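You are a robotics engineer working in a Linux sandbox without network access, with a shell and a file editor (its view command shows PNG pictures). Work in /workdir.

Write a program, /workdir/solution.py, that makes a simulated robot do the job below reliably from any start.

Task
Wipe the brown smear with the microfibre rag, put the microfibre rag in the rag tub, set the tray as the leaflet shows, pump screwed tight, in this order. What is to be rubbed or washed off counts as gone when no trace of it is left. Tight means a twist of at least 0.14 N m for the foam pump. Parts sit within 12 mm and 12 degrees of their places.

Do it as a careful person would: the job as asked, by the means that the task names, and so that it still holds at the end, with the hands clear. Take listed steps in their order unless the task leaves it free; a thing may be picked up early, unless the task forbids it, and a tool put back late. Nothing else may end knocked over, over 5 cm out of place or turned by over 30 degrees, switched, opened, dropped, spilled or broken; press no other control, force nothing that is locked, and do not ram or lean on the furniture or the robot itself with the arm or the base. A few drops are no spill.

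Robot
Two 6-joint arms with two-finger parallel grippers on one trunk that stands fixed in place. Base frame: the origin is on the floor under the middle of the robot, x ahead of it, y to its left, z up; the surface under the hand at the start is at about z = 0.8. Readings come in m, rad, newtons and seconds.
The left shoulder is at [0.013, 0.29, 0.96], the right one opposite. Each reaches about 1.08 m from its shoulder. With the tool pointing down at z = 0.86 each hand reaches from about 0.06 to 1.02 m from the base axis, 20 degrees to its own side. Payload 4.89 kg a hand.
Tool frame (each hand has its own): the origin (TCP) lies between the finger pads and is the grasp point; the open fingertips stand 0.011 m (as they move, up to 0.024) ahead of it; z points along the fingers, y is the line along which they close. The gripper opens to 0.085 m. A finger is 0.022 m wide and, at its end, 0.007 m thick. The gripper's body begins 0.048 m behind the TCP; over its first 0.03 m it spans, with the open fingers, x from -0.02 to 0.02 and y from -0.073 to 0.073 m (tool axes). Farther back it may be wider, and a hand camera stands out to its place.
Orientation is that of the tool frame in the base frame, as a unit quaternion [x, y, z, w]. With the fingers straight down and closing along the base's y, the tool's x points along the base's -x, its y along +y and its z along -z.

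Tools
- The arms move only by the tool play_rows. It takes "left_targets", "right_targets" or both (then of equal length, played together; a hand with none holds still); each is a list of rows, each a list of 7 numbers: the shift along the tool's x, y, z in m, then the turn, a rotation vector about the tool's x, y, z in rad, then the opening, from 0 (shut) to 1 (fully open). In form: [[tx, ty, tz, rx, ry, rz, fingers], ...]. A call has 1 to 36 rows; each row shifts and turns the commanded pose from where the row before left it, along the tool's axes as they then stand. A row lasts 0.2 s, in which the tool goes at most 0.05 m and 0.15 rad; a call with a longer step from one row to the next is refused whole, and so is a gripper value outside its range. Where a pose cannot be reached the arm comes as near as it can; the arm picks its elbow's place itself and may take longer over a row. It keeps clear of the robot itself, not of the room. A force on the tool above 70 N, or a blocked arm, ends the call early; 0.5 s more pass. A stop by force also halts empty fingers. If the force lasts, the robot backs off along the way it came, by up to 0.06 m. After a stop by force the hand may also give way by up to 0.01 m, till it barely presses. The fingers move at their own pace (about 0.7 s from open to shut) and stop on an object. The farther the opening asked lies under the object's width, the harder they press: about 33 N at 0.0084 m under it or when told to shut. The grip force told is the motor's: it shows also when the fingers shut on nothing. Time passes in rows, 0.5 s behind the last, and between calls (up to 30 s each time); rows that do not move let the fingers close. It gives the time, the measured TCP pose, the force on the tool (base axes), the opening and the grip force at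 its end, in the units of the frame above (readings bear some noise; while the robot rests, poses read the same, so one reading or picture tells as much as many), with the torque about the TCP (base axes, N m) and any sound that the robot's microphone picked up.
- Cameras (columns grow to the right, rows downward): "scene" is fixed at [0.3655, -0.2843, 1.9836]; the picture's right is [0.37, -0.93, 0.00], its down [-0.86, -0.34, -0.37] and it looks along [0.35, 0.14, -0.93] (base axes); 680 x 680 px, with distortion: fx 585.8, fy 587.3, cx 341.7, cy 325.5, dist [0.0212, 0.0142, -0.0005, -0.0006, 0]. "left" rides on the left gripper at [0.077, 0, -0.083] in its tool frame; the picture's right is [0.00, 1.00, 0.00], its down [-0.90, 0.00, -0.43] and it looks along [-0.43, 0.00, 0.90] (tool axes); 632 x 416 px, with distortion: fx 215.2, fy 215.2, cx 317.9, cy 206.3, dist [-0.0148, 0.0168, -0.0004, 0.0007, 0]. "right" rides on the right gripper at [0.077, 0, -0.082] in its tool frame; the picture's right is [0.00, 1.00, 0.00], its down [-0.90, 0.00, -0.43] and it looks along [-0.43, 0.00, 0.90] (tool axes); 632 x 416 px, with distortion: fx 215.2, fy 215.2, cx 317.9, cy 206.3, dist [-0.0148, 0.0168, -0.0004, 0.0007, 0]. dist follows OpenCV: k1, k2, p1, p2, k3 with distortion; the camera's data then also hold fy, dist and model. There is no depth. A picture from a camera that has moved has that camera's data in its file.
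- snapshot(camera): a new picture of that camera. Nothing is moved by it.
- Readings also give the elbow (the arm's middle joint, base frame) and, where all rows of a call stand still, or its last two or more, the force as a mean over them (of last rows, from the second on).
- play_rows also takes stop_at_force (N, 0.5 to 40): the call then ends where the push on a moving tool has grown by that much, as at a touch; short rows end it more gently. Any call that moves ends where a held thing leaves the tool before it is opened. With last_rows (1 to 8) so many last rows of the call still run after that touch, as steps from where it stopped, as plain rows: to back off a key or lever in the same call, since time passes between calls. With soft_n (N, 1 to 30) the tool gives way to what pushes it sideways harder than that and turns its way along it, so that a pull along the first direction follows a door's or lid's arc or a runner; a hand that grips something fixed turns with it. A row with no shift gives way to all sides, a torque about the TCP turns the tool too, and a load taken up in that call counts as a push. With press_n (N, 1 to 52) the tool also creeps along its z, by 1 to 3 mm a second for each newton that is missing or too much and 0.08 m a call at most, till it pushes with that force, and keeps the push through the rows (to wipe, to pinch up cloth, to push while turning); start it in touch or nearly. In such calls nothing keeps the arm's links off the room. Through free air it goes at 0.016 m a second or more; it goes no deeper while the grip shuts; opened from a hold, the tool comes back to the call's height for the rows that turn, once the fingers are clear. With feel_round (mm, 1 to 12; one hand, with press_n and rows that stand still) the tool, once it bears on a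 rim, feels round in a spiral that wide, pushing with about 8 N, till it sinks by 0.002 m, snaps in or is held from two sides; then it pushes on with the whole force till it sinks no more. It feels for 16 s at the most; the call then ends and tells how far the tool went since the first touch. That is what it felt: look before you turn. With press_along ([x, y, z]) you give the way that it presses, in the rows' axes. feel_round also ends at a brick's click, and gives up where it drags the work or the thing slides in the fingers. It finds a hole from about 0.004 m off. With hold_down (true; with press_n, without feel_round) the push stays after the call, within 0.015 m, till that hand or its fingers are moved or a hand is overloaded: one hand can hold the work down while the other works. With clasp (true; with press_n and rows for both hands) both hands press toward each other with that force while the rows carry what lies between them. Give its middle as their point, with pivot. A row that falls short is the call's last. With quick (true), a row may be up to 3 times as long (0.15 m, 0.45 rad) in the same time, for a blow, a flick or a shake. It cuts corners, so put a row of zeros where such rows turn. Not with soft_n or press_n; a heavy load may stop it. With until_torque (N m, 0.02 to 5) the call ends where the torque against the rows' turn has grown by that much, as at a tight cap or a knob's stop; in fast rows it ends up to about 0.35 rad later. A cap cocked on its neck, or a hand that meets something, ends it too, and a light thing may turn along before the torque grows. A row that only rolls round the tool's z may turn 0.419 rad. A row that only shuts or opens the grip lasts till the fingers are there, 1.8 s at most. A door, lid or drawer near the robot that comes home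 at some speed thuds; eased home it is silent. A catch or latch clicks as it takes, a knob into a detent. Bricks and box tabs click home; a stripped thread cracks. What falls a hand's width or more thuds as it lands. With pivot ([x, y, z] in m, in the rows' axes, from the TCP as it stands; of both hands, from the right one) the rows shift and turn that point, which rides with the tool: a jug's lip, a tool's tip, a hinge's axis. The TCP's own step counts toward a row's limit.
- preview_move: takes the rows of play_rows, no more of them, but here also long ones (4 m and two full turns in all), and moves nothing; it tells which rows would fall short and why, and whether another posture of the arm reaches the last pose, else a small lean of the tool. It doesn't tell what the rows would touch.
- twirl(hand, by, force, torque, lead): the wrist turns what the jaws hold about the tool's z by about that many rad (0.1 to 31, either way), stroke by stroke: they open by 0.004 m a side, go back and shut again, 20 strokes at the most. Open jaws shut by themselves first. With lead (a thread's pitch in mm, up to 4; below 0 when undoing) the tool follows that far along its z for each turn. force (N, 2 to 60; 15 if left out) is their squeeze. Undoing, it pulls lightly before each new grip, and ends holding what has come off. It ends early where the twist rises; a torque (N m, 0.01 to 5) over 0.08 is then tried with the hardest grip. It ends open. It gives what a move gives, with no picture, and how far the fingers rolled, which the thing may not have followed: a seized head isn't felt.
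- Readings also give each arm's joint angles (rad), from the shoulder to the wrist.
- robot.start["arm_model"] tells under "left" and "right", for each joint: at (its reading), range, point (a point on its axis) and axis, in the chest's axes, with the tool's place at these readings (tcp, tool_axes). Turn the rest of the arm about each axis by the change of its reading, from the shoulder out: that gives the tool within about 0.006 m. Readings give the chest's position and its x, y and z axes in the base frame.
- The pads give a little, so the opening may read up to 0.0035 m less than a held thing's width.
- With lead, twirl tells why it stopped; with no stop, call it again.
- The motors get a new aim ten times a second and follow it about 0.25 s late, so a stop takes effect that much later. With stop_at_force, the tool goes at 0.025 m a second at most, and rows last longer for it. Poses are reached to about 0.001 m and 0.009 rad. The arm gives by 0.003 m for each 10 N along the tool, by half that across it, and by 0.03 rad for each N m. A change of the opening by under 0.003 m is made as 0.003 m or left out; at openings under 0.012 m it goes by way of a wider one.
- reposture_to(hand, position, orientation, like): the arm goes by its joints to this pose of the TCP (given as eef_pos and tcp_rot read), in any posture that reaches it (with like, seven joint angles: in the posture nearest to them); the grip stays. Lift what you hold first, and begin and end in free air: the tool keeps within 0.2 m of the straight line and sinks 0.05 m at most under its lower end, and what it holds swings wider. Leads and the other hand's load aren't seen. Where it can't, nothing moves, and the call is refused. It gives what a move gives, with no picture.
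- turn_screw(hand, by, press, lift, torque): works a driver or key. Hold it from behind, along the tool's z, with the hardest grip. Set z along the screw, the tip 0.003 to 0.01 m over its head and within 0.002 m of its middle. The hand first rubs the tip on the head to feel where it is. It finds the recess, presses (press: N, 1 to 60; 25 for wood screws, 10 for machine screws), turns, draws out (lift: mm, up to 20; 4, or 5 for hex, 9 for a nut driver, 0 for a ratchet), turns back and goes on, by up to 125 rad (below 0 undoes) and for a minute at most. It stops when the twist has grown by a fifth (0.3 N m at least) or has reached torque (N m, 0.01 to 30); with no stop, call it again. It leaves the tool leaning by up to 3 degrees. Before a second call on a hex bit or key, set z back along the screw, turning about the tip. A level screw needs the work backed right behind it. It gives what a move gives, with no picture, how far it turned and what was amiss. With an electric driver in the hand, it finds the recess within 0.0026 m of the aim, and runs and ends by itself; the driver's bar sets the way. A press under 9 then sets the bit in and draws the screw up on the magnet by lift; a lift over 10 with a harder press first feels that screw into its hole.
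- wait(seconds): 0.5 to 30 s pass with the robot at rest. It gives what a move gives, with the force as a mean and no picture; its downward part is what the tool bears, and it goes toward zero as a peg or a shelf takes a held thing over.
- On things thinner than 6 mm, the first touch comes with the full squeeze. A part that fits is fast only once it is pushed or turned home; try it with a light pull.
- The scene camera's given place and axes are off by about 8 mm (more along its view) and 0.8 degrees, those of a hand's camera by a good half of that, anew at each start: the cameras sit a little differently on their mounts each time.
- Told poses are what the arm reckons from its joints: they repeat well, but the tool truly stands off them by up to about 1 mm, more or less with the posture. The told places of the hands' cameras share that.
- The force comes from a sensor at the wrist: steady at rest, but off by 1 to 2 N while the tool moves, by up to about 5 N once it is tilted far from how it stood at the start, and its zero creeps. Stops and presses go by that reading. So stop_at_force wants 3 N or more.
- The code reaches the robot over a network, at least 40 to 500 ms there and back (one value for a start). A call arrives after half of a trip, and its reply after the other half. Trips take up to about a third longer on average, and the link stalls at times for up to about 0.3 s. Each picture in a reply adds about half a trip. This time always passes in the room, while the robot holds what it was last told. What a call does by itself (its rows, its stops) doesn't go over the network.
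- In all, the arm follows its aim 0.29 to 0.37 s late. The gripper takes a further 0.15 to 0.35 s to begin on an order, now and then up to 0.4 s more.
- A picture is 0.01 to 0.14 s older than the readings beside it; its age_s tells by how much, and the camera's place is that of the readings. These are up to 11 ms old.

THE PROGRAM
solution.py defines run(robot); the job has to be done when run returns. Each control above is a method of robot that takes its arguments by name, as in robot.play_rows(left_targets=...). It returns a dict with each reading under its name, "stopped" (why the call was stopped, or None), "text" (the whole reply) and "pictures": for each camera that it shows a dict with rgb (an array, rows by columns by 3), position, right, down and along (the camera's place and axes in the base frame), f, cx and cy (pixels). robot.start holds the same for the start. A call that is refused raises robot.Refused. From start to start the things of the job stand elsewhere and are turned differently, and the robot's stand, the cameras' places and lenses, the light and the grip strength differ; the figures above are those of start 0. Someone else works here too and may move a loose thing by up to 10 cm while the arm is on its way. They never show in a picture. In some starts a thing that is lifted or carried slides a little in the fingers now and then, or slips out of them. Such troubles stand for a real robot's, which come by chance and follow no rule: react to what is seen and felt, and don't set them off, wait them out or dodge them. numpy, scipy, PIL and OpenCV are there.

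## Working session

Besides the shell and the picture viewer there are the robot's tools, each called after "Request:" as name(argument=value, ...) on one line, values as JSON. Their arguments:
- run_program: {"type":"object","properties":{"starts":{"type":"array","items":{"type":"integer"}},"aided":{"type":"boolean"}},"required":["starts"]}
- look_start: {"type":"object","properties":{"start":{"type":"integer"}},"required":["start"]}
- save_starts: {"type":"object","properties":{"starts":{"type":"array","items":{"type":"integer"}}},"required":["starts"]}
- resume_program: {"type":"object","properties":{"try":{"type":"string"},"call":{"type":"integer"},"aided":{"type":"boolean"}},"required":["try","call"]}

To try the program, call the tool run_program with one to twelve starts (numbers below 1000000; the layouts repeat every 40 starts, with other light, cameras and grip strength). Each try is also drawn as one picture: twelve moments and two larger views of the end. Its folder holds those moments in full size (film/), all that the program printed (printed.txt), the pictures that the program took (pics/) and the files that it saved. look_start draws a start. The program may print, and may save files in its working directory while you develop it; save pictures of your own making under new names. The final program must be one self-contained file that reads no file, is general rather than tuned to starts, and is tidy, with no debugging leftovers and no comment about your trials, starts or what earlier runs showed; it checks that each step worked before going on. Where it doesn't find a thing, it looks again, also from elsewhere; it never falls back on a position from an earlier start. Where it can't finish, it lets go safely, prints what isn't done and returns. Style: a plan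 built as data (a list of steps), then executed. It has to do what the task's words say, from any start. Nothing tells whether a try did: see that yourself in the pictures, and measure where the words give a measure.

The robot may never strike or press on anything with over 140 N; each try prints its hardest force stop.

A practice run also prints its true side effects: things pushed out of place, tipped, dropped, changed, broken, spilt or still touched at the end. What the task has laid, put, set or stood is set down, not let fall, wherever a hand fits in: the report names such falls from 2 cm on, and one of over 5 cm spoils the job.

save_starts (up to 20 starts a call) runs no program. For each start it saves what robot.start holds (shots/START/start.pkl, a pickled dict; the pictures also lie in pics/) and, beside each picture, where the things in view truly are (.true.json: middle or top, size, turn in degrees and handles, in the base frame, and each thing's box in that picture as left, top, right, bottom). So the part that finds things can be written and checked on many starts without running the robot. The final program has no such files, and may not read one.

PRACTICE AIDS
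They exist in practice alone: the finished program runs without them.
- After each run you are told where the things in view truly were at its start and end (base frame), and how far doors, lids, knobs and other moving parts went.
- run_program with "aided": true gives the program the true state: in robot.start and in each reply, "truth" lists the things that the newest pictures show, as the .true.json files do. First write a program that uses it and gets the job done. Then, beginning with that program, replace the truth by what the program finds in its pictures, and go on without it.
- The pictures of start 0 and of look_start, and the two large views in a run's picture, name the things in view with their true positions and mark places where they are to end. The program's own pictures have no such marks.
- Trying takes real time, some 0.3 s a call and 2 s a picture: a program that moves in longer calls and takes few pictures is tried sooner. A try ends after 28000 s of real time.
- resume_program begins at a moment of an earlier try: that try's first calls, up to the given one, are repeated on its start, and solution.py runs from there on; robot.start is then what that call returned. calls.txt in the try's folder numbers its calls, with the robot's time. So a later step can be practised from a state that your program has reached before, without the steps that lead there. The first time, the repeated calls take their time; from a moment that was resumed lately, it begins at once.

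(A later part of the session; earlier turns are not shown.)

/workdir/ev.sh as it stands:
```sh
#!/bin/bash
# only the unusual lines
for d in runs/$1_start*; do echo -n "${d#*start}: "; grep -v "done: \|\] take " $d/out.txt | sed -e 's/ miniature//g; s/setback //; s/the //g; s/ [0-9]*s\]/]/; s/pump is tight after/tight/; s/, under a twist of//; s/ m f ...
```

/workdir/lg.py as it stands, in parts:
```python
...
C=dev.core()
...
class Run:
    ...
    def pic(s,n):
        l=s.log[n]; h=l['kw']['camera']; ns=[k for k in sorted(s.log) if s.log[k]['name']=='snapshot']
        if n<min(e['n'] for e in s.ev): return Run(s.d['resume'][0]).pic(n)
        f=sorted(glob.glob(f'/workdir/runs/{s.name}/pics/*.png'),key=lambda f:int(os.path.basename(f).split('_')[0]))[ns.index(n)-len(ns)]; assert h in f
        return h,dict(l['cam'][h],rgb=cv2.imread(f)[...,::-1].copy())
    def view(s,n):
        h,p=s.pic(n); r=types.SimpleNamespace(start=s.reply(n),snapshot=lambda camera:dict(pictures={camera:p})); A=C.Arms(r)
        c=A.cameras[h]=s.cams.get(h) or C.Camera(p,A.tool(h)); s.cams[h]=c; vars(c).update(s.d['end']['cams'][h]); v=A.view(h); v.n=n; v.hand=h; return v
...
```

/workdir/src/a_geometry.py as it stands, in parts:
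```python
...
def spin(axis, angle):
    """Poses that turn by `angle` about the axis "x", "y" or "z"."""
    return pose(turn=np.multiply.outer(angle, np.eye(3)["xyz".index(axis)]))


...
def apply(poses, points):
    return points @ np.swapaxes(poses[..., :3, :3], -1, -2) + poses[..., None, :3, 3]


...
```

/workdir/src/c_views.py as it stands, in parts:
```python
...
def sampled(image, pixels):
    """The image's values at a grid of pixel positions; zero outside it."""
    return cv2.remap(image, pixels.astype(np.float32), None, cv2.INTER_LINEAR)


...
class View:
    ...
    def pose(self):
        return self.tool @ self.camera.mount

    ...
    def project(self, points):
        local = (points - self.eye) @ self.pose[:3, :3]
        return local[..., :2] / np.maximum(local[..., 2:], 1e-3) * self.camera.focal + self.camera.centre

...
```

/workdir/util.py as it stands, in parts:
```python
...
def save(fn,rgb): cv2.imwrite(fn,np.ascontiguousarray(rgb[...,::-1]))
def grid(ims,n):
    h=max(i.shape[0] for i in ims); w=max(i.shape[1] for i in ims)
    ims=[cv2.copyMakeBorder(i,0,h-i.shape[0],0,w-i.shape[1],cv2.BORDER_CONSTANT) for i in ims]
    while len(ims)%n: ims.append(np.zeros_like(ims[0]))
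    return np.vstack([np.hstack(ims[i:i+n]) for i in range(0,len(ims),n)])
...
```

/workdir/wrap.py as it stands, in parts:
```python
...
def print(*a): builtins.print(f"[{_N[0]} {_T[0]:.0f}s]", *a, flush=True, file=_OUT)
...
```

```bash
cd /workdir; ./ev.sh 027; python fin.py 027; cat fin.py | head -50; cat mk.py
```

```text
1009: [188] tight 9.4 rad 0.27 N m;[211] STOPPED stopped in row 3 (right hand): held thing left tool; commanded pose is now measured one;[211] (put soap in its place): soap has slipped out of fingers;[370] real 1124 cpu 82;

1028: [58] (clear smear): left cover was not gripped: fingers stand 0.0545 m apart;[59] left cover is 0.095;[200] tight 9.4 rad 0.27 N m;[363] real 1039 cpu 80;

1034: [198] tight 9.4 rad 0.68 N m;[252] (put left glass in its place): left glass was not gripped: fingers stand 0.0452 m apart;[255] left glass is 0.097;[374] real 1092 cpu 88;

1035: [198] tight 9.4 rad 0.47 N m;[376] real 1087 cpu 78;

1036: [172] tight 9.5 rad 0.28 N m;[334] real 935 cpu 74;

1037: [173] tight 9.4 rad 0.53 N m;[336] real 921 cpu 69;

1038: [100] bottle is 0.015;[178] tight 9.4 rad 0.27 N m;[339] real 976 cpu 68;

1039: [186] tight 9.5 rad 0.30 N m;[349] real 1057 cpu 86;

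027_start1009 bot 1/1 pump 2/2 dish 0/1 soap 2/1 rg 1/0 lg 1/0 rc 1/0 lc 2/0 blk 1/0 or 1/1 bl 1/1 pk 1/0
027_start1028 bot 2/1 pump 2/1 dish 1/1 soap 1/0 rg 1/0 lg 2/0 rc 1/0 lc 1/0 blk 1/0 or 2/1 bl 2/1 pk 2/3
027_start1034 bot 1/2 pump 1/1 dish 1/0 soap 2/1 rg 2/0 lg 1/0 rc 2/0 lc 2/0 blk 2/0 or 2/1 bl 3/1 pk 1/1
027_start1035 bot 1/1 pump 1/1 dish 1/0 soap 1/0 rg 1/0 lg 1/0 rc 1/0 lc 2/0 blk 2/1 or 3/1 bl 3/1 pk 2/3
027_start1036 bot 2/0 pump 1/3 dish 1/0 soap 1/0 rg 1/0 lg 1/0 rc 1/0 lc 1/0 blk 2/0 or 3/0 bl 3/1 pk 2/2
027_start1037 bot 3/1 pump 3/3 dish 1/0 soap 1/0 rg 2/0 lg 1/0 rc 1/0 lc 1/0 blk 2/0 or 1/4 bl 2/2 pk 2/1
027_start1038 bot 2/0 pump 1/2 dish 0/0 soap 0/1 rg 1/0 lg 2/0 rc 1/0 lc 2/0 blk 1/0 or 1/1 bl 1/0 pk 1/1
027_start1039 bot 1/1 pump 2/0 dish 0/0 soap 0/1 rg 1/0 lg 1/0 rc 1/0 lc 2/0 blk 1/0 or 1/1 bl 2/0 pk 0/1
"""end errors (mm / deg) against the true tray, from the last truth in an aided log"""
from lg import *
SH={'bottle':'bot','pump':'pump','dish':'dish','soap':'soap','right glass':'rg','left glass':'lg','right cover':'rc','left cover':'lc','block':'blk','orange miniature':'or','blue miniature':'bl','pink miniature':'pk'}
for d in sorted(sum([glob.glob(f'runs/{a}*/log.pkl') for a in sys.argv[1:]],[])):
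    R=Run(d.split('/')[1]); last={}
    for n in sorted(R.log):
        tr=R.log[n]['reply'].get('truth') or []
        for k in {t['name'] for t in tr}:
            ts=[t for t in tr if t['name']==k]
            if k in dev.KIND and (len(ts)>1 or dev.KIND[k] not in('glass','cover')): last[dev.KIND[k]]=ts
    if 'tray' not in last: continue
    P={'tray':dev.true_pose(C,last['tray'][0])}; o=[]
    for name,(sup,place,_) in C.SEATS.items():
        P[name]=P[sup]@(C.shift(z=.0175) if name=='pump' else place); k=C.KINDS[name]; m=C.MODELS[k]
        if k not in last: continue
        e=min(m.error(dev.true_pose(C,t),P[name]) for t in last[k])
        o.append(f"{SH[name]} {e[0]*1000:.0f}/{np.degrees(e[1]):.0f}" if e[0]<.03 else '')
    print(R.name,' '.join(o))
"""python mk.py final | python mk.py dev [LAST=n] [RESUME=('014_start0',3)] [STOP_ON_FAIL=0] [EXTRA=@file]"""
import sys,dev
src=dev.source()
if sys.argv[1]=='dev':
    o=dict(LAST='None',RESUME='None',STOP_ON_FAIL='1',EXTRA='None'); o.update(a.split('=',1) for a in sys.argv[2:])
    if o['EXTRA'].startswith('@'): o['EXTRA']=repr(open(o['EXTRA'][1:]).read())
    src+='\n'+''.join(f'{k} = {v}\n' for k,v in o.items())+open('/workdir/wrap.py').read()
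open('/workdir/solution.py','w').write(src); compile(src,'solution.py','exec'); print(len(src.splitlines()),'lines')
```

View /workdir/runs/027_start1035/film.png

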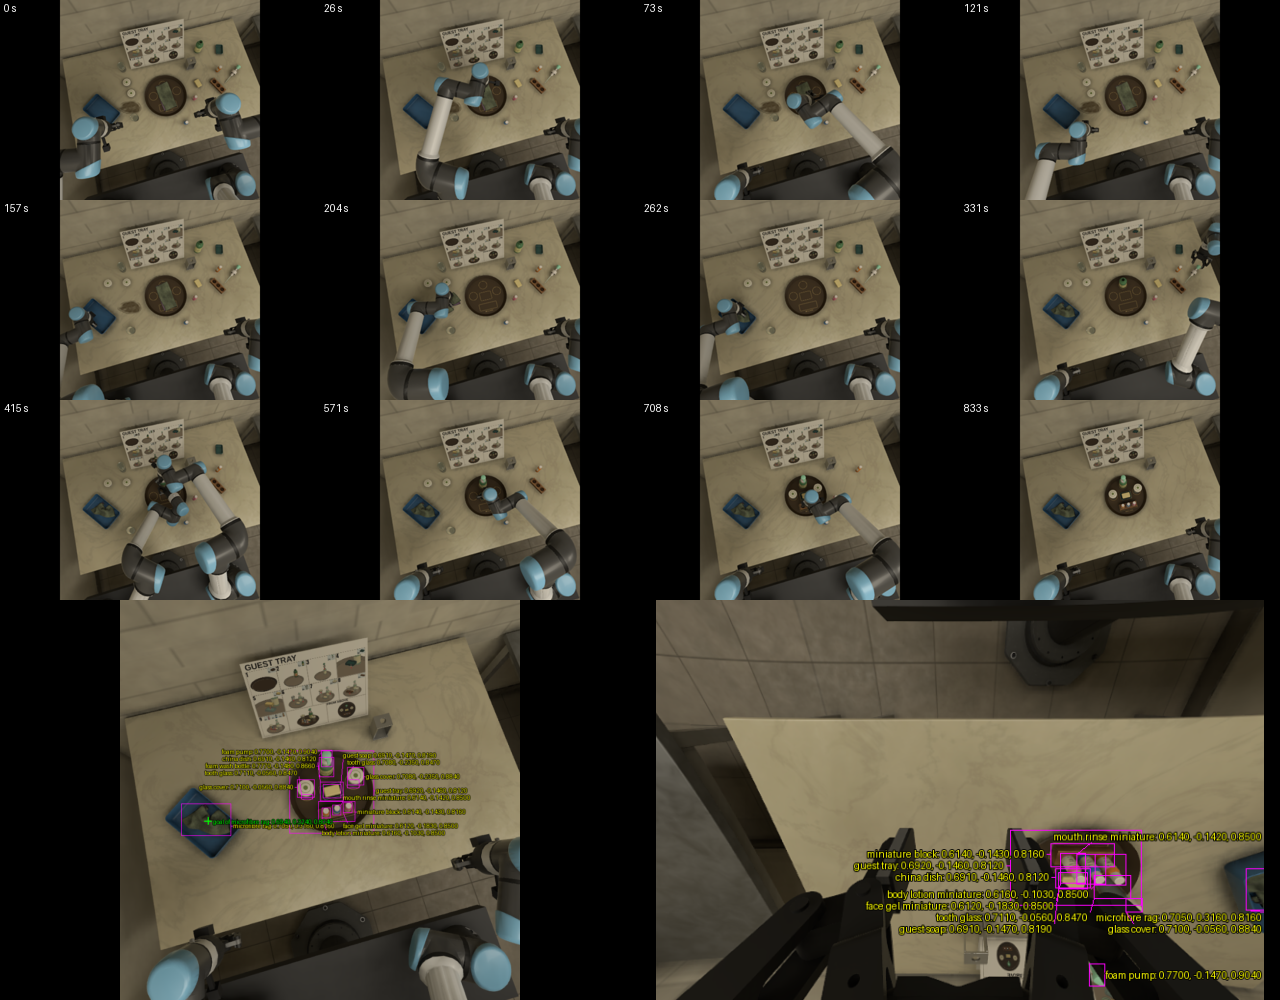

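```bash
cd /workdir && cat src/b_models.py; cat wrap.py; ls v | head -80 | tr '\n' ' '
```

```text
# ------------------------------------------------------------------ models

class Part:
    """A convex solid: a rectangle of half sides `core`, grown by the radii of a profile (z, r).

    The role is "solid", "bulk" (solid, but without a clear outline), "patch" (printed on a
    face) or "line" (a thin printed outline). A solid with a `wall` is hollow along its z.
    """

    def __init__(self, paints, profile, core=(0.0, 0.0), at=None, role="solid", wall=0.0):
        self.paints, self.role, self.wall = tuple(paints.split()), role, wall
        self.flat = role in ("patch", "line")
        at = np.eye(4) if at is None else at
        heights, radii = np.array(profile, float).T
        self.core, self.radius = np.array(core, float), radii.max()
        self.middle = at @ shift(z=(heights.min() + heights.max()) / 2)
        self.half_height = np.ptp(heights) / 2
        count = 4 * int(1 + 45 * np.sqrt(self.radius))
        angle = (np.arange(count) + 0.5) * 2 * np.pi / count
        ring = np.stack([np.cos(angle), np.sin(angle)], -1) / (1 - (np.pi / count) ** 2 / 3)
        self.corners = apply(at, np.vstack(
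            [np.c_[np.sign(ring) * self.core + r * ring, np.full(count, z)] for z, r in profile]))
        self.hull = ConvexHull(self.corners)
        self.planes = np.unique(self.hull.equations.round(6), axis=0)

    def holds(self, points):
        return np.max(points @ self.planes[:, :3].T + self.planes[:, 3], axis=1) < 2e-5

    def distance(self, points):
        """How far the points lie outside the part, taken at its greatest radius throughout."""
        local = np.abs((points - self.middle[:3, 3]) @ self.middle[:3, :3])
        x, y = (local[:, :2] - self.core).T
        side = np.hypot(x.clip(0), y.clip(0)) + np.maximum(x, y).clip(max=0) - self.radius
        if self.wall:
            side = np.maximum(side, -side - self.wall)
        end = local[:, 2] - self.half_height
        return np.hypot(side.clip(0), end.clip(0)) + np.maximum(side, end).clip(max=0)

    def screens(self, eye, points, depth, margin=3e-4):
        """Whether the sight lines to the points, drawn out `depth` times, pass through the part."""
        height = self.planes[:, :3] @ eye + self.planes[:, 3] - margin
        rate = (points - eye) @ self.planes[:, :3].T
        cut = -height / np.where(np.abs(rate) < 1e-9, 1e-9, rate)
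        return np.where(rate < 0, cut, 0.0).max(1) < np.where(rate >= 0, cut, np.inf).min(1).clip(max=depth)

    def samples(self, count):
        """Points spread over the surface, and their normals."""
        triangles, normals = self.corners[self.hull.simplices], self.hull.equations[:, :3]
        order = np.argsort(normals[:, 2].round(1) * 100 + heading(normals))
        areas = np.cumsum(norm(np.cross(triangles[:, 1] - triangles[:, 0], triangles[:, 2] - triangles[:, 0]))[order])
        chosen = order[np.searchsorted(areas, (np.arange(count) + 0.5) / count * areas[-1])]
        return np.einsum("nk,nkj->nj", RANDOM.dirichlet(np.ones(3), count), triangles[chosen]), normals[chosen]


def box(paints, low, high, at=None, role="solid"):
    low, high = np.array(low), np.array(high)
    at = (np.eye(4) if at is None else at) @ shift(*(low + high)[:2] / 2)
    return Part(paints, [(low[2], 4e-4), (high[2], 4e-4)], (high - low)[:2] / 2 - 4e-4, at, role)


def patch(paints, z, radius, x=0.0, y=0.0, core=(0.0, 0.0), role="patch"):
    return Part(paints, [(z - 1e-4, radius), (z + 1e-4, radius)], core, shift(x, y), role)


class Model:
    """A kind of thing, with its origin under its middle and its z up.

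    `key` is the paint that gives it away, `symmetry` the number of turns about z in which it
    looks the same (0 for a round thing), and `rests` the ways it can lie other than upright.
    Its front is its -x side; a `label` (radius, lower edge, upper edge, degrees to either side) is wrapped round that.
    """

    def __init__(self, key, parts, symmetry=0, rests=(), label=None, count=220):
        self.key, self.parts, self.symmetry, self.label = key, parts, symmetry, label
        self.solids = [part for part in parts if not part.flat]
        self.corners = np.vstack([part.corners for part in self.solids])
        self.corners = self.corners[ConvexHull(self.corners).vertices]
        self.centre = (self.corners.min(0) + self.corners.max(0)) / 2
        self.reach = norm(self.corners - self.centre).max()
        self.height = self.corners[:, 2].max()
        self.rests = np.array([self.grounded(rest, 0.0) for rest in (np.eye(4), *rests)])
        painted = [part for part in parts if part.role != "line"]
        self.coats = sorted({part.paints for part in painted})
        shares = np.array([part.hull.area for part in painted]) ** 0.6
        samples = []
        for k, part in enumerate(painted):
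            points, normals = part.samples(int(count * shares[k] / shares.sum()) + 2)
            keep = normals @ part.middle[:3, 2] > (0.5 if part.flat else -2)
            for other in painted[k + 1:] if part.flat else painted:
                keep &= ~other.holds(points) | (other is part)
            if label and "label" not in part.paints:
                keep &= (points[:, 2] < label[1]) | (points[:, 2] > label[2])
            samples.append((points[keep], normals[keep], np.full(keep.sum(), self.coats.index(part.paints))))
        self.points, self.normals, self.coat_of = (np.concatenate(column) for column in zip(*samples))
        self.halo_normals = directions(160)
        heights = self.halo_normals @ self.corners.T
        extremes = self.corners[heights.argmax(1)]
        blend = np.exp((heights - heights.max(1, keepdims=True)) / (0.25 * self.reach))
        rims = blend @ self.corners / blend.sum(1, keepdims=True)
        self.halo = rims + (heights.max(1) + 0.006 - np.sum(rims * self.halo_normals, 1))[:, None] * self.halo_normals
        self.shell = np.vstack([np.unique(extremes[::2], axis=0), self.points[::len(self.points) // 40 + 1]])

    def lowest(self, poses):
        return (poses[..., 2, :3] @ self.corners.T).min(-1) + poses[..., 2, 3]

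    def grounded(self, poses, level):
        """The poses raised or lowered till the thing touches the height `level`."""
        return shift(z=level - self.lowest(poses)) @ poses

    def middle(self, poses):
        return poses[..., :3, :3] @ self.centre + poses[..., :3, 3]

    def alike(self, where):
        """The poses in which the thing would look as it does in this one."""
        return where @ spin("z", np.linspace(0, 2 * np.pi, self.symmetry or 24, endpoint=False))

    def error(self, where, goal):
        """The distance and the angle by which a pose misses a goal, leaving symmetry aside."""
        turns = turn_of(inverse(self.alike(goal)) @ where)
        angle = norm(turns).min() if self.symmetry else lean(inverse(goal) @ where)
        return norm(self.middle(where) - self.middle(goal)), angle


LYING = spin("y", np.pi / 2)
HOLE_PITCH, HOLE_FLOOR, TRAY_FLOOR, DISH_FLOOR = 0.04, 0.005, 0.004, 0.004
NOZZLE_SPAN, NOZZLE_HEIGHT = np.radians(9), 0.158
BOTTLE_MARK, GLASS_MARK, BLOCK_MARK = (.0848, 0.0), (.0176, .089), (-.0794, 0.0)
SMEAR_OUTLINE = np.array([(.025, .084), (.045, .045), (.048, -.005), (.028, -.06), (-.015, -.087),
                          (-.043, -.08), (-.052, -.045), (-.04, .01), (-.012, .058)])


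def miniature(paint, label_span):
    return Model(paint, [Part(paint, [(0, .0125), (.002, .0134), (.06, .0134), (.065, .0105)]),
                         Part("white card", [(.066, .01), (.082, .01)])],
                 symmetry=1, rests=[LYING], label=(.0135, .025, .057, label_span), count=200)


MODELS = {
    "tray": Model("brown", [
        Part("brown hole", [(0, .145), (.022, .1536)], wall=.015),
        Part("brown hole", [(0, .14), (TRAY_FLOOR, .14)], role="bulk"),
        patch("gold", TRAY_FLOOR, .0302, *BOTTLE_MARK, role="line"),
        patch("gold", TRAY_FLOOR, .0302, *GLASS_MARK, role="line"),
        patch("gold", TRAY_FLOOR, .0302, GLASS_MARK[0], -GLASS_MARK[1], role="line"),
        patch("gold", TRAY_FLOOR, .004, core=(.0268, .0385), role="line"),
        patch("gold", TRAY_FLOOR, .004, *BLOCK_MARK, core=(.0202, .0612), role="line")], symmetry=1, count=400),
    "tub": Model("blue", [
        Part("blue", [(0, .008), (.044, .015)], (.099, .059), wall=.007),
        Part("blue", [(0, .008), (.004, .008)], (.099, .059), role="bulk")], symmetry=2, count=400),
    "leaflet": Model("white", [
        box("white", (0, -.211, 0), (.003, .211, .309), spin("y", 0.515)),
        box("white card steel counter", (.006, -.211, 0), (.19, .211, .002), role="bulk"),
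        box("white card steel counter", (0, -.211, 0), (.002, .211, .268), shift(.188) @ spin("y", -0.13), "bulk")],
        symmetry=1, count=900),
    "stand": Model("steel", [box("steel white card murk", low, high) for low, high in (
        ((-.0245, -.0275, .099), (.0245, .0275, .102)), ((-.0245, -.0275, 0), (.0245, -.0245, .102)),
        ((-.0245, .0245, 0), (.0245, .0275, .102)), ((-.0295, -.0295, 0), (.0295, .0295, .003)))], symmetry=2),
    "bottle": Model("green", [
        Part("green label", [(0, .0247), (.003, .027), (.087, .027), (.0964, .0246), (.1056, .015)]),
        Part("green", [(.1056, .0141), (.1245, .0141)], wall=.003)],
        symmetry=1, rests=[LYING], label=(.027, .016, .078, 109.5)),
    "pump": Model("mint", [
        Part("tube glass", [(0, .0022), (.07, .0022)]),
        Part("white card", [(.069, .004), (.078, .009), (.093, .009)]),
        Part("white card", [(.093, .0183), (.1145, .0183), (.119, .012)]),
        Part("white card", [(.119, .0063), (.137, .0063)]),
        Part("mint", [(.137, .0103), (.151, .0115)]),
        Part("mint", [(.151, .0115), (.157, .0157), (.162, .0145), (.165, .009)]),
        Part("mint", [(-.0345, .004), (-.01, .005)], at=shift(z=NOZZLE_HEIGHT) @ LYING)],
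        symmetry=1, rests=[spin("y", np.radians(-78)), spin("x", np.radians(93)), spin("x", np.radians(-93))]),
    "dish": Model("teal", [
        Part("teal", [(0, .006), (.014, .009), (.016, .008)], (.0185, .03), wall=.004),
        Part("teal", [(0, .005), (DISH_FLOOR, .005)], (.0185, .03), role="bulk")], symmetry=2, count=300),
    "soap": Model("yellow", [
        Part("yellow", [(0, .0015), (.0013, .0045), (.0045, .0058), (.017, .0058), (.0205, .0045), (.0218, .0015)],
             (.013, .024))], symmetry=2, rests=[LYING], count=140),
    "glass": Model("glass", [Part("glass murk tube", [(0, .0223), (.085, .0258)], wall=.003)], rests=[spin("y", 1.53)]),
    "cover": Model("leaf", [
        Part("card white", [(0, .029), (.016, .029)], role="bulk"),
        patch("card white", .016, .029), patch("leaf", .0162, .0079),
        patch("leaf", .0162, .0177, role="line")]),
    "block": Model("wood", [box("wood", (-.021, -.0625, 0), (.021, .0625, .024))]
                   + [patch("hole wood brown black", .024, .0142, y=k * HOLE_PITCH) for k in (-1, 0, 1)],
                   symmetry=2, rests=[LYING], count=300),
    "orange": miniature("orange", 115.5), "blue": miniature("blue", 113.5), "pink": miniature("pink", 111.5),
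}
OPEN_PADS = Model("black", [
    Part("black steel murk", profile, core, shift(z=z) @ spin("x", side * np.pi / 2), role)
    for side in (-1, 1) for profile, core, z, role in (
        ([(.0426, .005), (.0496, .005)], (.006, .015), -.0094, "solid"),
        ([(.047, .001), (.06, .001)], (.012, .02), -.012, "bulk"),
        ([(.04, .001), (.06, .001)], (.014, .01), -.033, "bulk"))], count=8)


# ================================================================== DEV WRAPPER
import copy, builtins, pickle, time, traceback
_LOG, _EV, _N, _T = [], [], [0], [0.0]
_OUT = open('out.txt', 'w')
def print(*a): builtins.print(f"[{_N[0]} {_T[0]:.0f}s]", *a, flush=True, file=_OUT)
class _Spy:
    def __init__(s, robot): s._r = robot; s.start = robot.start; s.Refused = robot.Refused
    def __getattr__(s, name):
        f = getattr(s._r, name)
        def g(**kw):
            if _N[0] > 620: raise RuntimeError('too many calls')
            o = f(**kw); _N[0] += 1; _T[0] = o.get('time', _T[0])
            _LOG.append(dict(n=_N[0], name=name, kw=kw, reply={k: v for k, v in o.items() if k != 'pictures'},
                             cam={h: {k: v for k, v in c.items() if k != 'rgb'} for h, c in (o.get('pictures') or {}).items()}))
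            if o.get('stopped') and not ({'stop_at_force', 'until_torque'} & set(kw)): print('STOPPED', o['stopped'])
            return o
        return g
def _state(job):
    sc = job.scene
    return dict(n=_N[0], things={k: dict(pose=t.pose, lost=t.lost, riders=[r.name for r in t.riders], votes=t.votes) for k, t in sc.things.items()},
                low=sc.low.copy(), high=sc.high.copy(), smear=sc.smear, opening=dict(job.arms.opening),
                cams={h: dict(mount=c.mount, told_mount=c.told_mount, counter_colour=c.counter_colour) for h, c in job.arms.cameras.items()},
                job={k: (v.name if isinstance(v, Thing) else copy.deepcopy(v)) for k, v in vars(job).items() if k not in ('arms', 'scene', 'planner')})
def _restore(job, st):
    sc = job.scene
    for k, d in st['things'].items():
        t = sc[k]; t.pose, t.lost, t.votes, t.riders = d['pose'], d['lost'], d['votes'], [sc[r] for r in d['riders']]
    sc.low, sc.high, sc.smear = st['low'], st['high'], st['smear']; job.arms.opening = dict(st['opening'])
    for k, v in st['job'].items(): setattr(job, k, sc[v] if k == 'held' and v else v)
def _spy_method(cls, name):
    f = getattr(cls, name)
    def g(self, thing, *a, **k):
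        before = _state(_JOB[0]); out = f(self, thing, *a, **k)
        _EV.append(dict(what=name, n=_N[0], thing=thing.name, state=before, after=thing.pose, out=out, votes=thing.votes)); return out
    setattr(cls, name, g)
_JOB = []
for _m in ('track', 'track_in_hand', 'locate'): _spy_method(Scene, _m)
_view = Arms.view
def _view2(self, hand):
    v = _view(self, hand); _EV.append(dict(what='view', n=_N[0], hand=hand, state=_state(_JOB[0]))); return v
Arms.view = _view2
_take = Worker.take
def _take2(self, thing, tr):
    t = thing.pose @ tr.grasp
    print(f"take {thing.name} {tr.hand} cost {tr.cost:.2f} w {tr.width} tilt {np.degrees(lean(t @ DOWN)):.0f} roll {Posture(tr.hand, t).roll:.1f} to {tr.goal.support}"); return _take(self, thing, tr)
Worker.take = _take2
def run(robot):
    spy = _Spy(robot)
    if RESUME:
        old = pickle.load(open(f'/workdir/runs/{RESUME[0]}/log.pkl', 'rb')); spy.start = {}
        for l in old['log']:
            if l['n'] <= dict(old['steps'])[RESUME[1]]['n']: spy.start.update(l['reply'])
    else: _LOG.append(dict(n=0, name='start', kw={}, reply={k: v for k, v in robot.start.items() if k != 'pictures'}, cam={}))
    job = Job(spy); _JOB.append(job); steps = []; first = 0; t0 = time.time(); c0 = time.process_time()
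    if RESUME:
        old = pickle.load(open(f'/workdir/runs/{RESUME[0]}/log.pkl', 'rb')); first = RESUME[1]; st = dict(old['steps'])[first]
        _restore(job, st); _N[0] = st['n']
        for h in HANDS:
            l = [l for l in old['log'] if h in l['cam']][0]; r = [k for k in old['log'] if k['n'] == l['n'] - 1][0]['reply']
            c = job.arms.cameras[h] = Camera(dict(l['cam'][h], rgb=np.zeros((416, 632, 3))), pose(r[h + '_eef_pos'], Rotation.from_quat(r[h + '_tcp_rot']).as_rotvec()))
            vars(c).update(st['cams'][h])
        _LOG.extend(l for l in old['log'] if l['n'] <= st['n']); steps = [s for s in old['steps'] if s[0] < first]
    def dump(): pickle.dump(dict(log=_LOG, ev=_EV, steps=steps, end=_state(job), resume=RESUME), open('log.pkl', 'wb'))
    try:
        bad = []
        for k, step in list(enumerate(PLAN))[first:LAST]:
            steps.append((k, _state(job)))
            if not carry_out(job, step):
                bad.append(step.purpose)
                if STOP_ON_FAIL or k == 0: break
            dump()
        steps.append((k + 1, _state(job)))
        if EXTRA: exec(EXTRA, globals(), dict(job=job, robot=spy))
        print('NOT DONE', bad, 'real', round(time.time() - t0), 'cpu', round(time.process_time() - c0))
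    except Exception:
        print(traceback.format_exc()); builtins.print('CRASH', traceback.format_exc().splitlines()[-1])
    try: dump()
    except Exception as e: builtins.print('dump failed', e)
a.png b.png leaf.png m0.png m1.png 
```

```bash
cd /workdir && ls runs | tr '\n' ' ' | cut -c1-1500; cat > t30.py <<'E'
from lg import *
ims=[]
for name in sys.argv[1:]:
    R=Run(name); W=R.d['end']['things']['leaflet']['pose']@C.spin('y',.515)
    best=None
    ns=[n for n in sorted(R.log) if R.log[n]['name']=='snapshot']
    u,w=np.meshgrid(np.linspace(.211,-.211,620),np.linspace(.309,0,454)); P=C.apply(W,np.stack([0*u,u,w],-1).reshape(-1,3))
    c=C.apply(W,np.array([[0,y,z] for y in(-.2,.2) for z in(.01,.3)]))
    for n in ns[:60]:
        v=R.view(n); px=v.project(c)
        if ((c-v.eye)@v.pose[:3,2]).min()<.05 or px.min()<0 or px[:,0].max()>631 or px[:,1].max()>415: continue
        a=cv2.contourArea(px[[0,1,3,2]].astype(np.float32))*(1-C.sampled(v.unseen.astype(np.float32),v.project(P[::97])).mean())**4
        if best is None or a>best[0]: best=(a,n,v)
    a,n,v=best; px=v.project(P).reshape(454,620,2).astype(np.float32)
    im=cv2.remap(R.pic(n)[1]['rgb'],px[...,0],px[...,1],cv2.INTER_CUBIC); im=np.clip(im*(230/np.percentile(im,95)),0,255).astype(np.uint8); ims.append(im); print(name,n,a)
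save('v/a.png',grid(ims,2))
E
OMP_NUM_THREADS=1 python t30.py 027_start1009 027_start1035 027_start1038 027_start1028
```

```text
003_start0 004_start0 005_start0 006_start0 007_start0 008_start0 009_start0 010_start0 011_start0 012_start0 013_start0 013_start12 013_start17 013_start2 013_start21 013_start22 013_start27 013_start29 013_start3 013_start32 013_start39 013_start5 014_start0 014_start1 015_start0 015_start12 015_start3 015_start5 016_start0 016_start4 016_start5 016_start7 017_start0 017_start4 017_start5 017_start7 018_start0 018_start3 018_start4 018_start5 019_start0 019_start10 019_start5 019_start6 020_start12 020_start17 020_start2 020_start21 020_start22 020_start26 020_start27 020_start32 020_start39 020_start6 021_start17 021_start2 021_start22 021_start26 022_start1 022_start12 022_start21 022_start22 022_start27 022_start32 022_start39 022_start6 023_start12 023_start21 023_start22 023_start39 024_start1004 024_start1008 024_start1009 024_start1011 024_start1013 024_start1014 024_start1015 024_start1016 024_start1018 024_start1019 024_start1020 024_start1023 025_start1009 026_start1024 026_start1025 026_start1028 026_start1029 026_start1030 026_start1031 026_start1032 026_start1033 027_start1009 027_start1028 027_start1034 027_start1035 027_start1036 027_start1037 027_start1038 027_start1039 Traceback (most recent call last):
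  File "/workdir/t30.py", line 12, in <module>
    a=cv2.contourArea(px[[0,1,3,2]].astype(np.float32))*(1-C.sampled(v.unseen.astype(np.float32),v.project(P[::97])).mean())**4
                                                           ~~~~~~~~~^^^^^^^^^^^^^^^^^^^^^^^^^^^^^^^^^^^^^^^^^^^^^^^^
  File "/workdir/src/c_views.py", line 45, in sampled
    return cv2.remap(image, pixels.astype(np.float32), None, cv2.INTER_LINEAR)
           ~~~~~~~~~^^^^^^^^^^^^^^^^^^^^^^^^^^^^^^^^^^^^^^^^^^^^^^^^^^^^^^^^^^
cv2.error: OpenCV(4.12.0) /io/opencv/modules/imgproc/src/imgwarp.cpp:1821: error: (-215:Assertion failed) ((map1.type() == CV_32FC2 || map1.type() == CV_16SC2) && map2.empty()) || (map1.type() == CV_32FC1 && map2.type() == CV_32FC1) in function 'remap'
```

View /workdir/v/leaf.png

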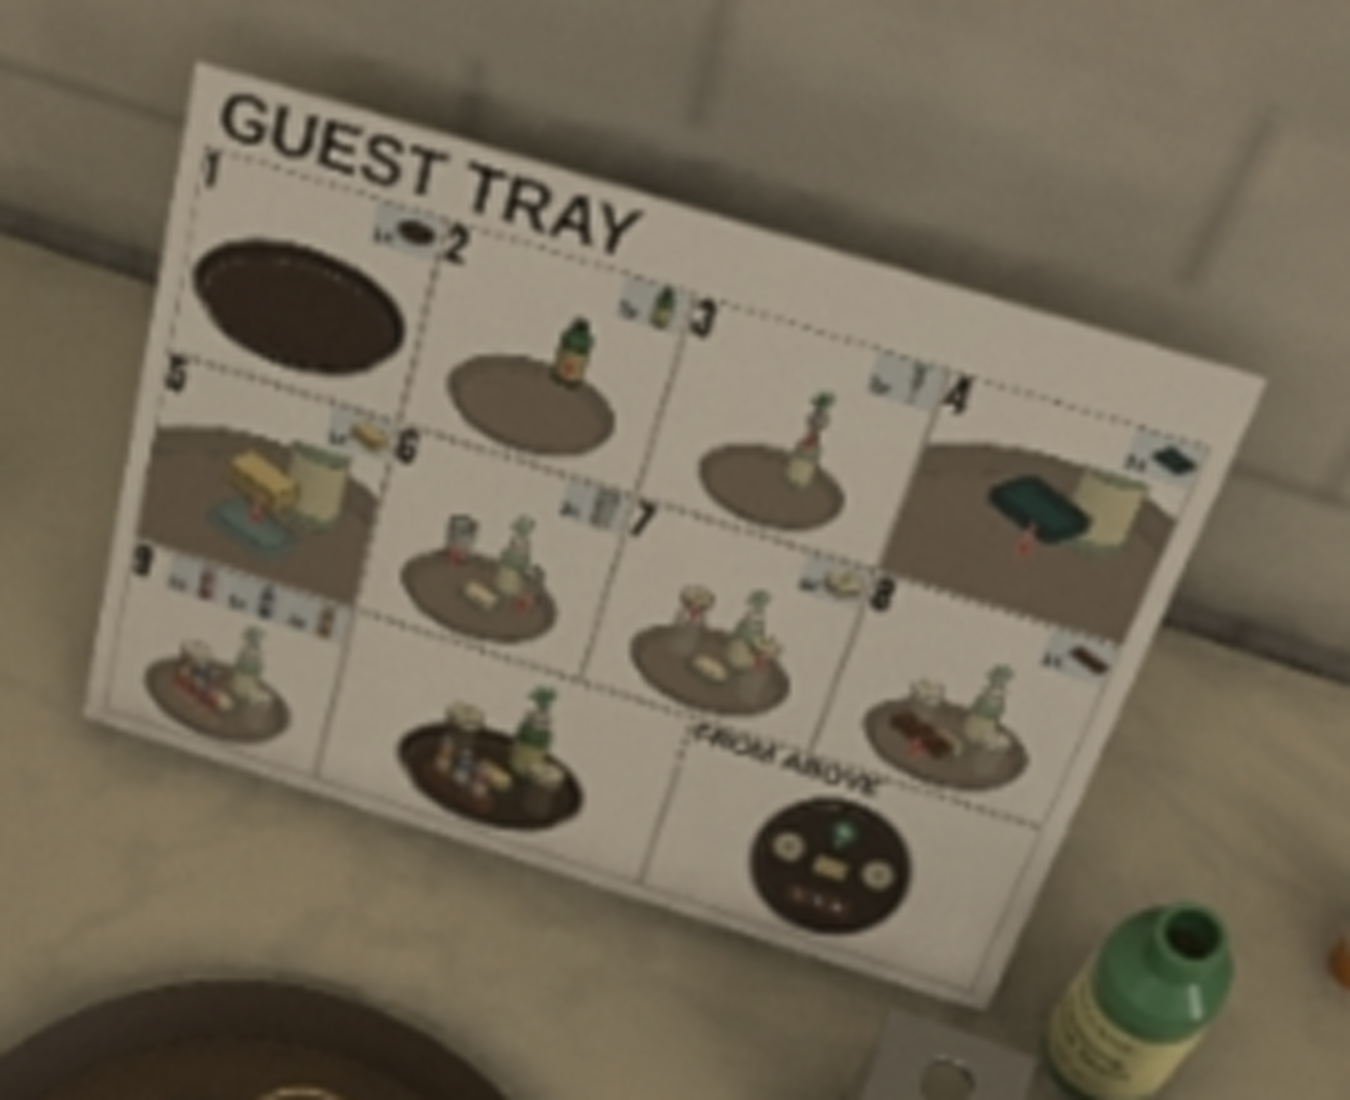

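```bash
cd /workdir && cat > t30.py <<'E'
from lg import *
ims=[]
for name in sys.argv[1:]:
    R=Run(name); W=R.d['end']['things']['leaflet']['pose']@C.spin('y',.515)
    best=None
    ns=[n for n in sorted(R.log) if R.log[n]['name']=='snapshot']
    u,w=np.meshgrid(np.linspace(.2,-.15,420),np.linspace(.1,0,120)); P=C.apply(W,np.stack([0*u,u,w],-1).reshape(-1,3))
    c=C.apply(W,np.array([[0,y,z] for y in(-.02,.2) for z in(.01,.1)]))
    for n in ns[:70]:
        cam=R.log[n]['cam']; cam=list(cam.values())[0]
        d=c-cam['position']; z=d@cam['along']
        if z.min()<.05: continue
        px=np.c_[d@cam['right']/z*215+316,d@cam['down']/z*215+208]
        if px.min()<0 or px[:,0].max()>631 or px[:,1].max()>260: continue
        a=cv2.contourArea(px[[0,1,3,2]].astype(np.float32))
        if best is None or a>best[0]: best=(a,n)
    if not best: continue
    a,n=best; v=R.view(n); px=v.project(P).reshape(120,420,2).astype(np.float32)
    im=cv2.remap(R.pic(n)[1]['rgb'],px[...,0],px[...,1],cv2.INTER_CUBIC); im=np.clip((im/np.percentile(im,90))**.7*230,0,255).astype(np.uint8); cv2.putText(im,name[9:],(2,116),0,.5,(255,0,0),1); ims.append(im)
save('v/a.png',grid(ims,3))
E
OMP_NUM_THREADS=1 python t30.py $(ls runs | grep -E '^02[467]' | grep -v 024_start1009 | grep -v 026_start1028)
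```

```text
(no output)
```

View /workdir/v/a.png

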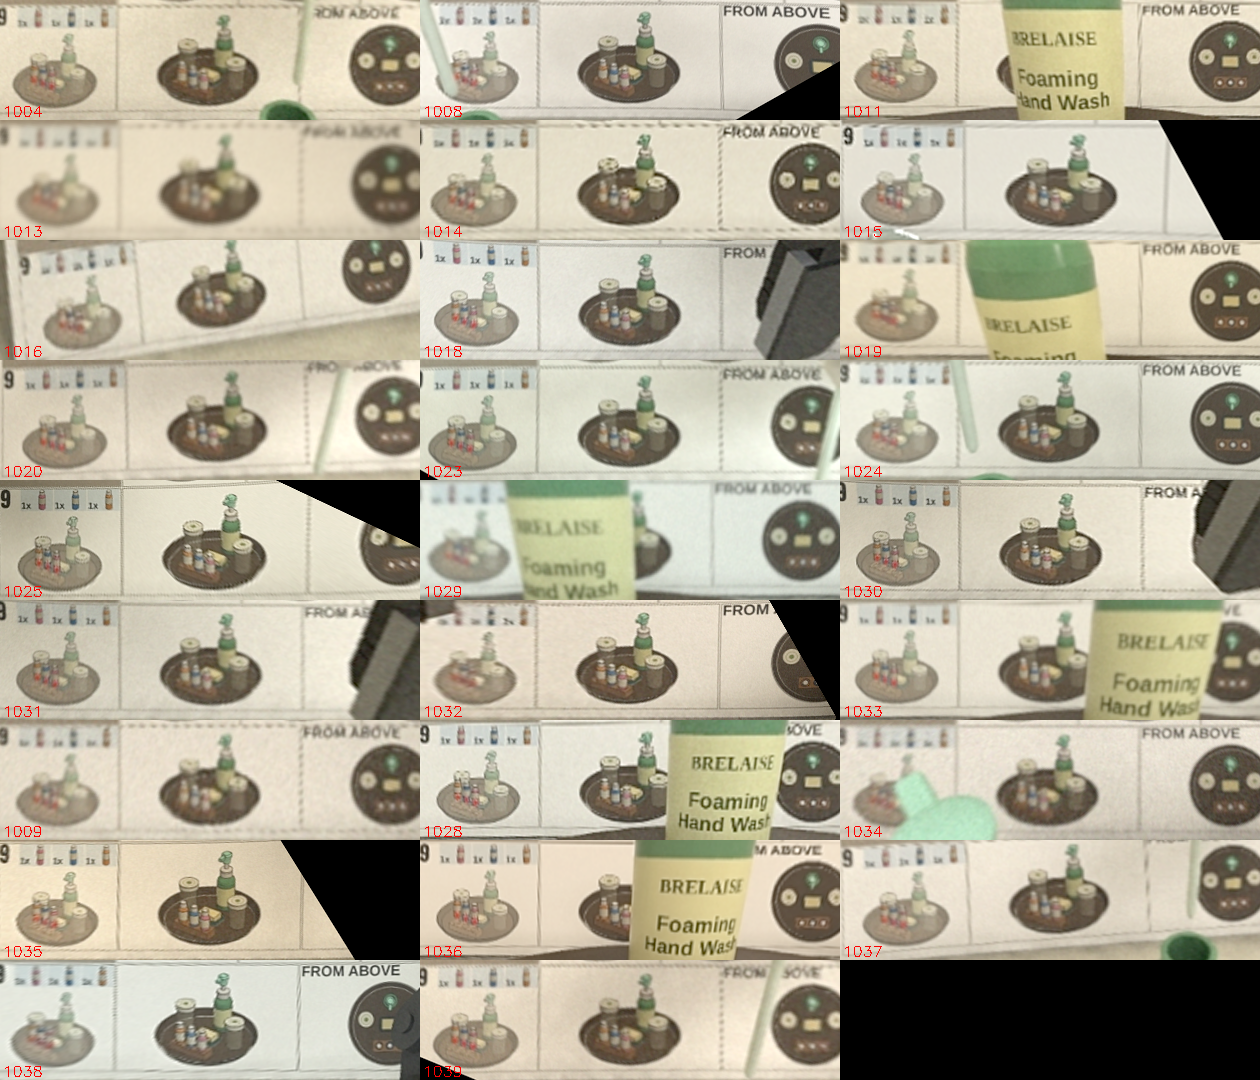

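```bash
cd /workdir && cat src/a_geometry.py src/c_views.py
```

```text
"""Wipe the smear, put the rag in its tub and set the guest tray as the leaflet shows.

Every thing is known by a model made of convex parts. The hand cameras find the models by
colour and fix them by their outlines; grasps and paths are sampled and checked against the
same models. Poses are 4x4 matrices in the base frame, often in batches.
"""
from collections import namedtuple
from contextlib import suppress

import cv2
import numpy as np
from scipy.spatial import ConvexHull
from scipy.spatial.distance import cdist
from scipy.spatial.transform import Rotation

HANDS = ("left", "right")
COUNTER = 0.8
UP = np.array([0.0, 0.0, 1.0])
RANDOM = np.random.default_rng(1)


# ------------------------------------------------------------------ geometry

def pose(at=(0.0, 0.0, 0.0), turn=(0.0, 0.0, 0.0)):
    """Poses from positions and rotation vectors."""
    at, turn = np.broadcast_arrays(np.asarray(at, float), np.asarray(turn, float))
    out = np.zeros(at.shape[:-1] + (4, 4))
    matrices = Rotation.from_rotvec(turn.reshape(-1, 3).copy()).as_matrix()
    out[..., :3, :3] = matrices.reshape(at.shape + (3,))
    out[..., :3, 3] = at
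    out[..., 3, 3] = 1.0
    return out


def shift(x=0.0, y=0.0, z=0.0):
    return pose(np.stack(np.broadcast_arrays(x, y, z), -1))


def spin(axis, angle):
    """Poses that turn by `angle` about the axis "x", "y" or "z"."""
    return pose(turn=np.multiply.outer(angle, np.eye(3)["xyz".index(axis)]))


def inverse(poses):
    return np.linalg.inv(poses)


def apply(poses, points):
    return points @ np.swapaxes(poses[..., :3, :3], -1, -2) + poses[..., None, :3, 3]


def norm(vectors):
    return np.sqrt(np.sum(np.square(vectors), axis=-1))


def turn_of(poses):
    return Rotation.from_matrix(poses[..., :3, :3]).as_rotvec()


def heading(vector):
    return np.arctan2(vector[..., 1], vector[..., 0])


def wrap(angle, period=2 * np.pi):
    return (angle + period / 2) % period - period / 2


def lean(poses):
    """The angle between the poses' z and the vertical."""
    return np.arccos(np.clip(poses[..., 2, 2], -1.0, 1.0))


def nudged(start, steps, about):
    """`start` shifted by steps[:3] and turned by steps[3:] about one of its own points."""
    steps = np.asarray(steps, float)
    centre = start[..., :3, :3] @ about + start[..., :3, 3]
    return pose(centre + steps[..., :3], steps[..., 3:]) @ pose(-centre) @ start


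def between(start, end, shares):
    """Poses on the straight way from one pose to another."""
    shares = np.asarray(shares, float)[:, None]
    return nudged(start, shares * np.r_[end[:3, 3] - start[:3, 3], turn_of(end @ inverse(start))],
                  np.zeros(3))


def directions(count):
    """Unit vectors spread evenly over the sphere."""
    k = np.arange(count) + 0.5
    z = 1 - 2 * k / count
    flat = np.sqrt(1 - z * z)
    return np.stack([flat * np.cos(2.399963 * k), flat * np.sin(2.399963 * k), z], -1)


# ------------------------------------------------------------------ pictures

# Colours are (log red/green, log blue/green, log brightness), taken against the counter's.
# Each paint: its colour in the light and in the shade, its scatter in hue and in brightness,
# and how common it is.
PAINTS = {
    "counter": ((0, 0, .06), (.02, -.035, -.35), .012, .11, 6),
    "smear": ((.035, -.05, -.3), (.10, -.17, -.85), .018, .11, 1),
    "glass": ((-.045, .02, -.22), (-.11, .02, -.55), .022, .13, 1),
    "murk": ((-.1, .07, -.65), (.0, .03, -1.1), .035, .13, .5),
    "rag": ((-.1, -.05, -.35), (-.1, -.065, -1.0), .018, .11, 1),
    "purple": ((.03, .27, -.4), (.08, .25, -1.2), .04, .2, .5),
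    "brown": ((.11, -.06, -.8), (.19, -.27, -1.55), .04, .14, 3),
    "white": ((-.015, .125, .4), (0, .07, -.35), .02, .13, 1),
    "card": ((-.02, .085, .34), (-.01, .03, -.08), .015, .11, .7),
    "steel": ((-.01, .065, -.28), (0, .04, -1.0), .03, .11, 1),
    "black": ((0, .04, -1.45), (0, 0, -2.9), .07, .15, 2),
    "yellow": ((.035, -.17, .2), (.07, -.27, -.55), .028, .18, 1),
    "label": ((-.03, -.13, .1), (.0, -.3, -.7), .028, .18, .5),
    "green": ((-.33, -.16, -.35), (-.55, -.4, -1.5), .07, .3, 1),
    "leaf": ((-.08, -.16, -.15), (-.16, -.4, -.65), .035, .2, 1),
    "mint": ((-.26, .03, .35), (-.37, -.05, -.5), .045, .18, 1),
    "tube": ((-.06, .05, .25), (-.08, .0, -.15), .018, .12, .3),
    "teal": ((-.2, .14, -.6), (-.56, .08, -1.4), .06, .3, 1),
    "blue": ((-.22, .33, -.35), (-.64, .55, -.9), .06, .4, 1),
    "pink": ((.25, .12, -.2), (.62, .35, -.55), .06, .38, 1),
    "orange": ((.3, -.36, -.2), (.45, -.75, -.75), .055, .28, 1),
    "wood": ((.225, -.17, -.35), (.30, -.4, -1.15), .04, .16, 1),
    "hole": ((.28, -.25, -1.4), (.5, -.65, -2.6), .09, .2, 1),
}
SHOWS_COUNTER = ("counter", "smear", "glass")
GROUND = ("counter", "smear", "brown")
LABEL_PAINTS = ("label", "yellow", "counter", "smear", "card", "white")
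BALL = directions(150)


def blurred(image, sigma):
    return cv2.GaussianBlur(image, (0, 0), sigma)


def sampled(image, pixels):
    """The image's values at a grid of pixel positions; zero outside it."""
    return cv2.remap(image, pixels.astype(np.float32), None, cv2.INTER_LINEAR)


def counter_tone(tone, worktop):
    """The colour that the bare counter would have at each pixel, with its light and glare."""
    size, tone, worktop = worktop.shape[::-1], tone[::4, ::4], worktop[::4, ::4]
    a, b, light = np.moveaxis(tone, -1, 0)
    bare = (worktop & (np.abs(a + 0.15 * b) < 0.025) & (light > -0.5)
            & (np.abs(b - 0.1 * light - 0.2 * np.maximum(light - 0.1, 0)) < 0.035))
    bare &= cv2.morphologyEx(np.ascontiguousarray(light), cv2.MORPH_GRADIENT, np.ones((3, 3))) < 0.2
    count, patches = cv2.connectedComponents(bare.astype(np.uint8), connectivity=4)
    yellowish = np.bincount(patches.ravel(), (b < 0.035).ravel(), count) / np.bincount(patches.ravel()).clip(1)
    bare &= yellowish[patches] > 0.2
    for slack in (0.12, 0.07, 0.07):
        weight = bare.astype(np.float32)[..., None]
        near, far = ((blurred(tone * weight, sigma), blurred(weight, sigma)[..., None]) for sigma in (4, 16))
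        ground = (near[0] + 0.1 * far[0]) / (near[1] + 0.1 * far[1] + 1e-5)
        bare &= light > ground[..., 2] - slack
    return cv2.resize(ground, size, interpolation=cv2.INTER_LINEAR)


def paint_chances(tone, ground, worktop):
    """For each paint, the chance (0 to 255) that a pixel shows it."""
    plain = worktop & (np.abs(tone - ground).max(-1) < 0.08)
    rough = tone[..., 1] - blurred(tone[..., 1], 3.0)
    grain = 1.6 * np.median(np.abs(rough[plain])) if plain.any() else 0.01
    noise = (grain * np.exp(-tone[..., 2])) ** 2
    planes = {True: cv2.split(tone - ground), False: cv2.split(tone)}
    likely = {}
    for name, (lit, shaded, scatter, light_scatter, share) in PAINTS.items():
        scale = np.array([1.25, 1.0, scatter / light_scatter])
        way = (np.array(shaded) - lit) * scale
        off = [(plane - start) * float(s) for plane, start, s in zip(planes[name in SHOWS_COUNTER], lit, scale)]
        along = sum(o * float(w) for o, w in zip(off, way / (way @ way))).clip(0, 1)
        variance = noise + scatter ** 2
        miss = 1 + sum((o - along * float(w)) ** 2 for o, w in zip(off, way)) / (8 * variance)
        miss *= miss
        likely[name] = share / (variance * miss * miss * miss)
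    total = sum(likely.values()) + 1.5
    return {name: (value / total * 255).astype(np.uint8) for name, value in likely.items()}


class Camera:
    """What is learnt of a hand camera: how it sits on the tool, and how it sees the counter."""

    def __init__(self, picture, tool):
        told = pose(picture["position"], Rotation.from_matrix(
            np.array([picture["right"], picture["down"], picture["along"]], float).T).as_rotvec())
        self.told_mount = self.mount = inverse(tool) @ told
        self.focal = np.array([picture["f"], picture.get("fy", picture["f"])])
        self.centre = np.array([picture["cx"], picture["cy"]])
        self.shape = picture["rgb"].shape[:2]
        lens = np.array([[self.focal[0], 0, self.centre[0]], [0, self.focal[1], self.centre[1]], [0, 0, 1]])
        self.maps = u, v = cv2.initUndistortRectifyMap(
            lens, np.array(picture.get("dist", [0.0] * 5), float), None, lens, self.shape[::-1], cv2.CV_32FC1)
        self.blind = (u < 1) | (v < 1) | (u > self.shape[1] - 2) | (v > self.shape[0] - 2)
        self.pixels = np.stack(np.meshgrid(np.arange(self.shape[1]), np.arange(self.shape[0])), -1)
        self.counter_colour = None


class View:
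    """One picture, freed of distortion and colour cast, with the chance of each paint at each pixel."""

    def __init__(self, camera, picture, tool, robot):
        self.camera, self.tool, self.robot = camera, tool, robot
        rgb = cv2.remap(picture["rgb"].astype(np.float32), *camera.maps, cv2.INTER_CUBIC,
                        borderMode=cv2.BORDER_REPLICATE).clip(0, 255)
        x, y, _ = np.moveaxis(self.on_level(camera.pixels, COUNTER), -1, 0)
        worktop = (x > 0.3) & (x < 1.15) & (y > -0.8) & (y < 0.5)
        if camera.counter_colour is None:
            colours = rgb[worktop & (x > 0.45) & (rgb.sum(-1) > 0.5 * np.percentile(rgb.sum(-1), 90))]
            camera.counter_colour = np.median(colours, axis=0)
        self.colour = rgb / camera.counter_colour
        self.grain = np.median(norm(self.colour[::3, 2:] - self.colour[::3, :-2]))
        red, green, blue = np.moveaxis(np.log(blurred(self.colour, 0.8) + 0.02), -1, 0)
        self.light = (red + green + blue) / 3
        tone = np.stack([red - green, blue - green, self.light], -1)
        ground = counter_tone(tone, worktop)
        self.shade = ground[..., 2] - self.light
        self.chances = paint_chances(tone, ground, worktop)
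        self.mask_robot()

    def mask_robot(self):
        """Count the pixels that the robot's balls (x, y, z, radius) cover as unseen."""
        mask = self.camera.blind.astype(np.uint8)
        for *centre, radius in self.robot:
            if (centre - self.eye) @ self.pose[:3, 2] > radius:
                pixels = self.project(centre + radius * BALL).clip(-4000, 4000).round().astype(np.int32)
                cv2.fillConvexPoly(mask, cv2.convexHull(pixels), 1)
        self.unseen = mask > 0

    def chance(self, paints):
        return sum(self.chances[name].astype(np.float32) for name in paints) / 255

    @property
    def pose(self):
        return self.tool @ self.camera.mount

    @property
    def eye(self):
        return self.pose[:3, 3]

    def project(self, points):
        local = (points - self.eye) @ self.pose[:3, :3]
        return local[..., :2] / np.maximum(local[..., 2:], 1e-3) * self.camera.focal + self.camera.centre

    def on_level(self, pixels, level):
        """Where the pixels' rays meet the height `level`."""
        axes = self.pose[:3, :3].T
        rays = (pixels - self.camera.centre) / self.camera.focal @ axes[:2] + axes[2]
        return self.eye + rays * ((level - self.eye[2]) / np.minimum(rays[..., 2], -1e-3))[..., None]
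```

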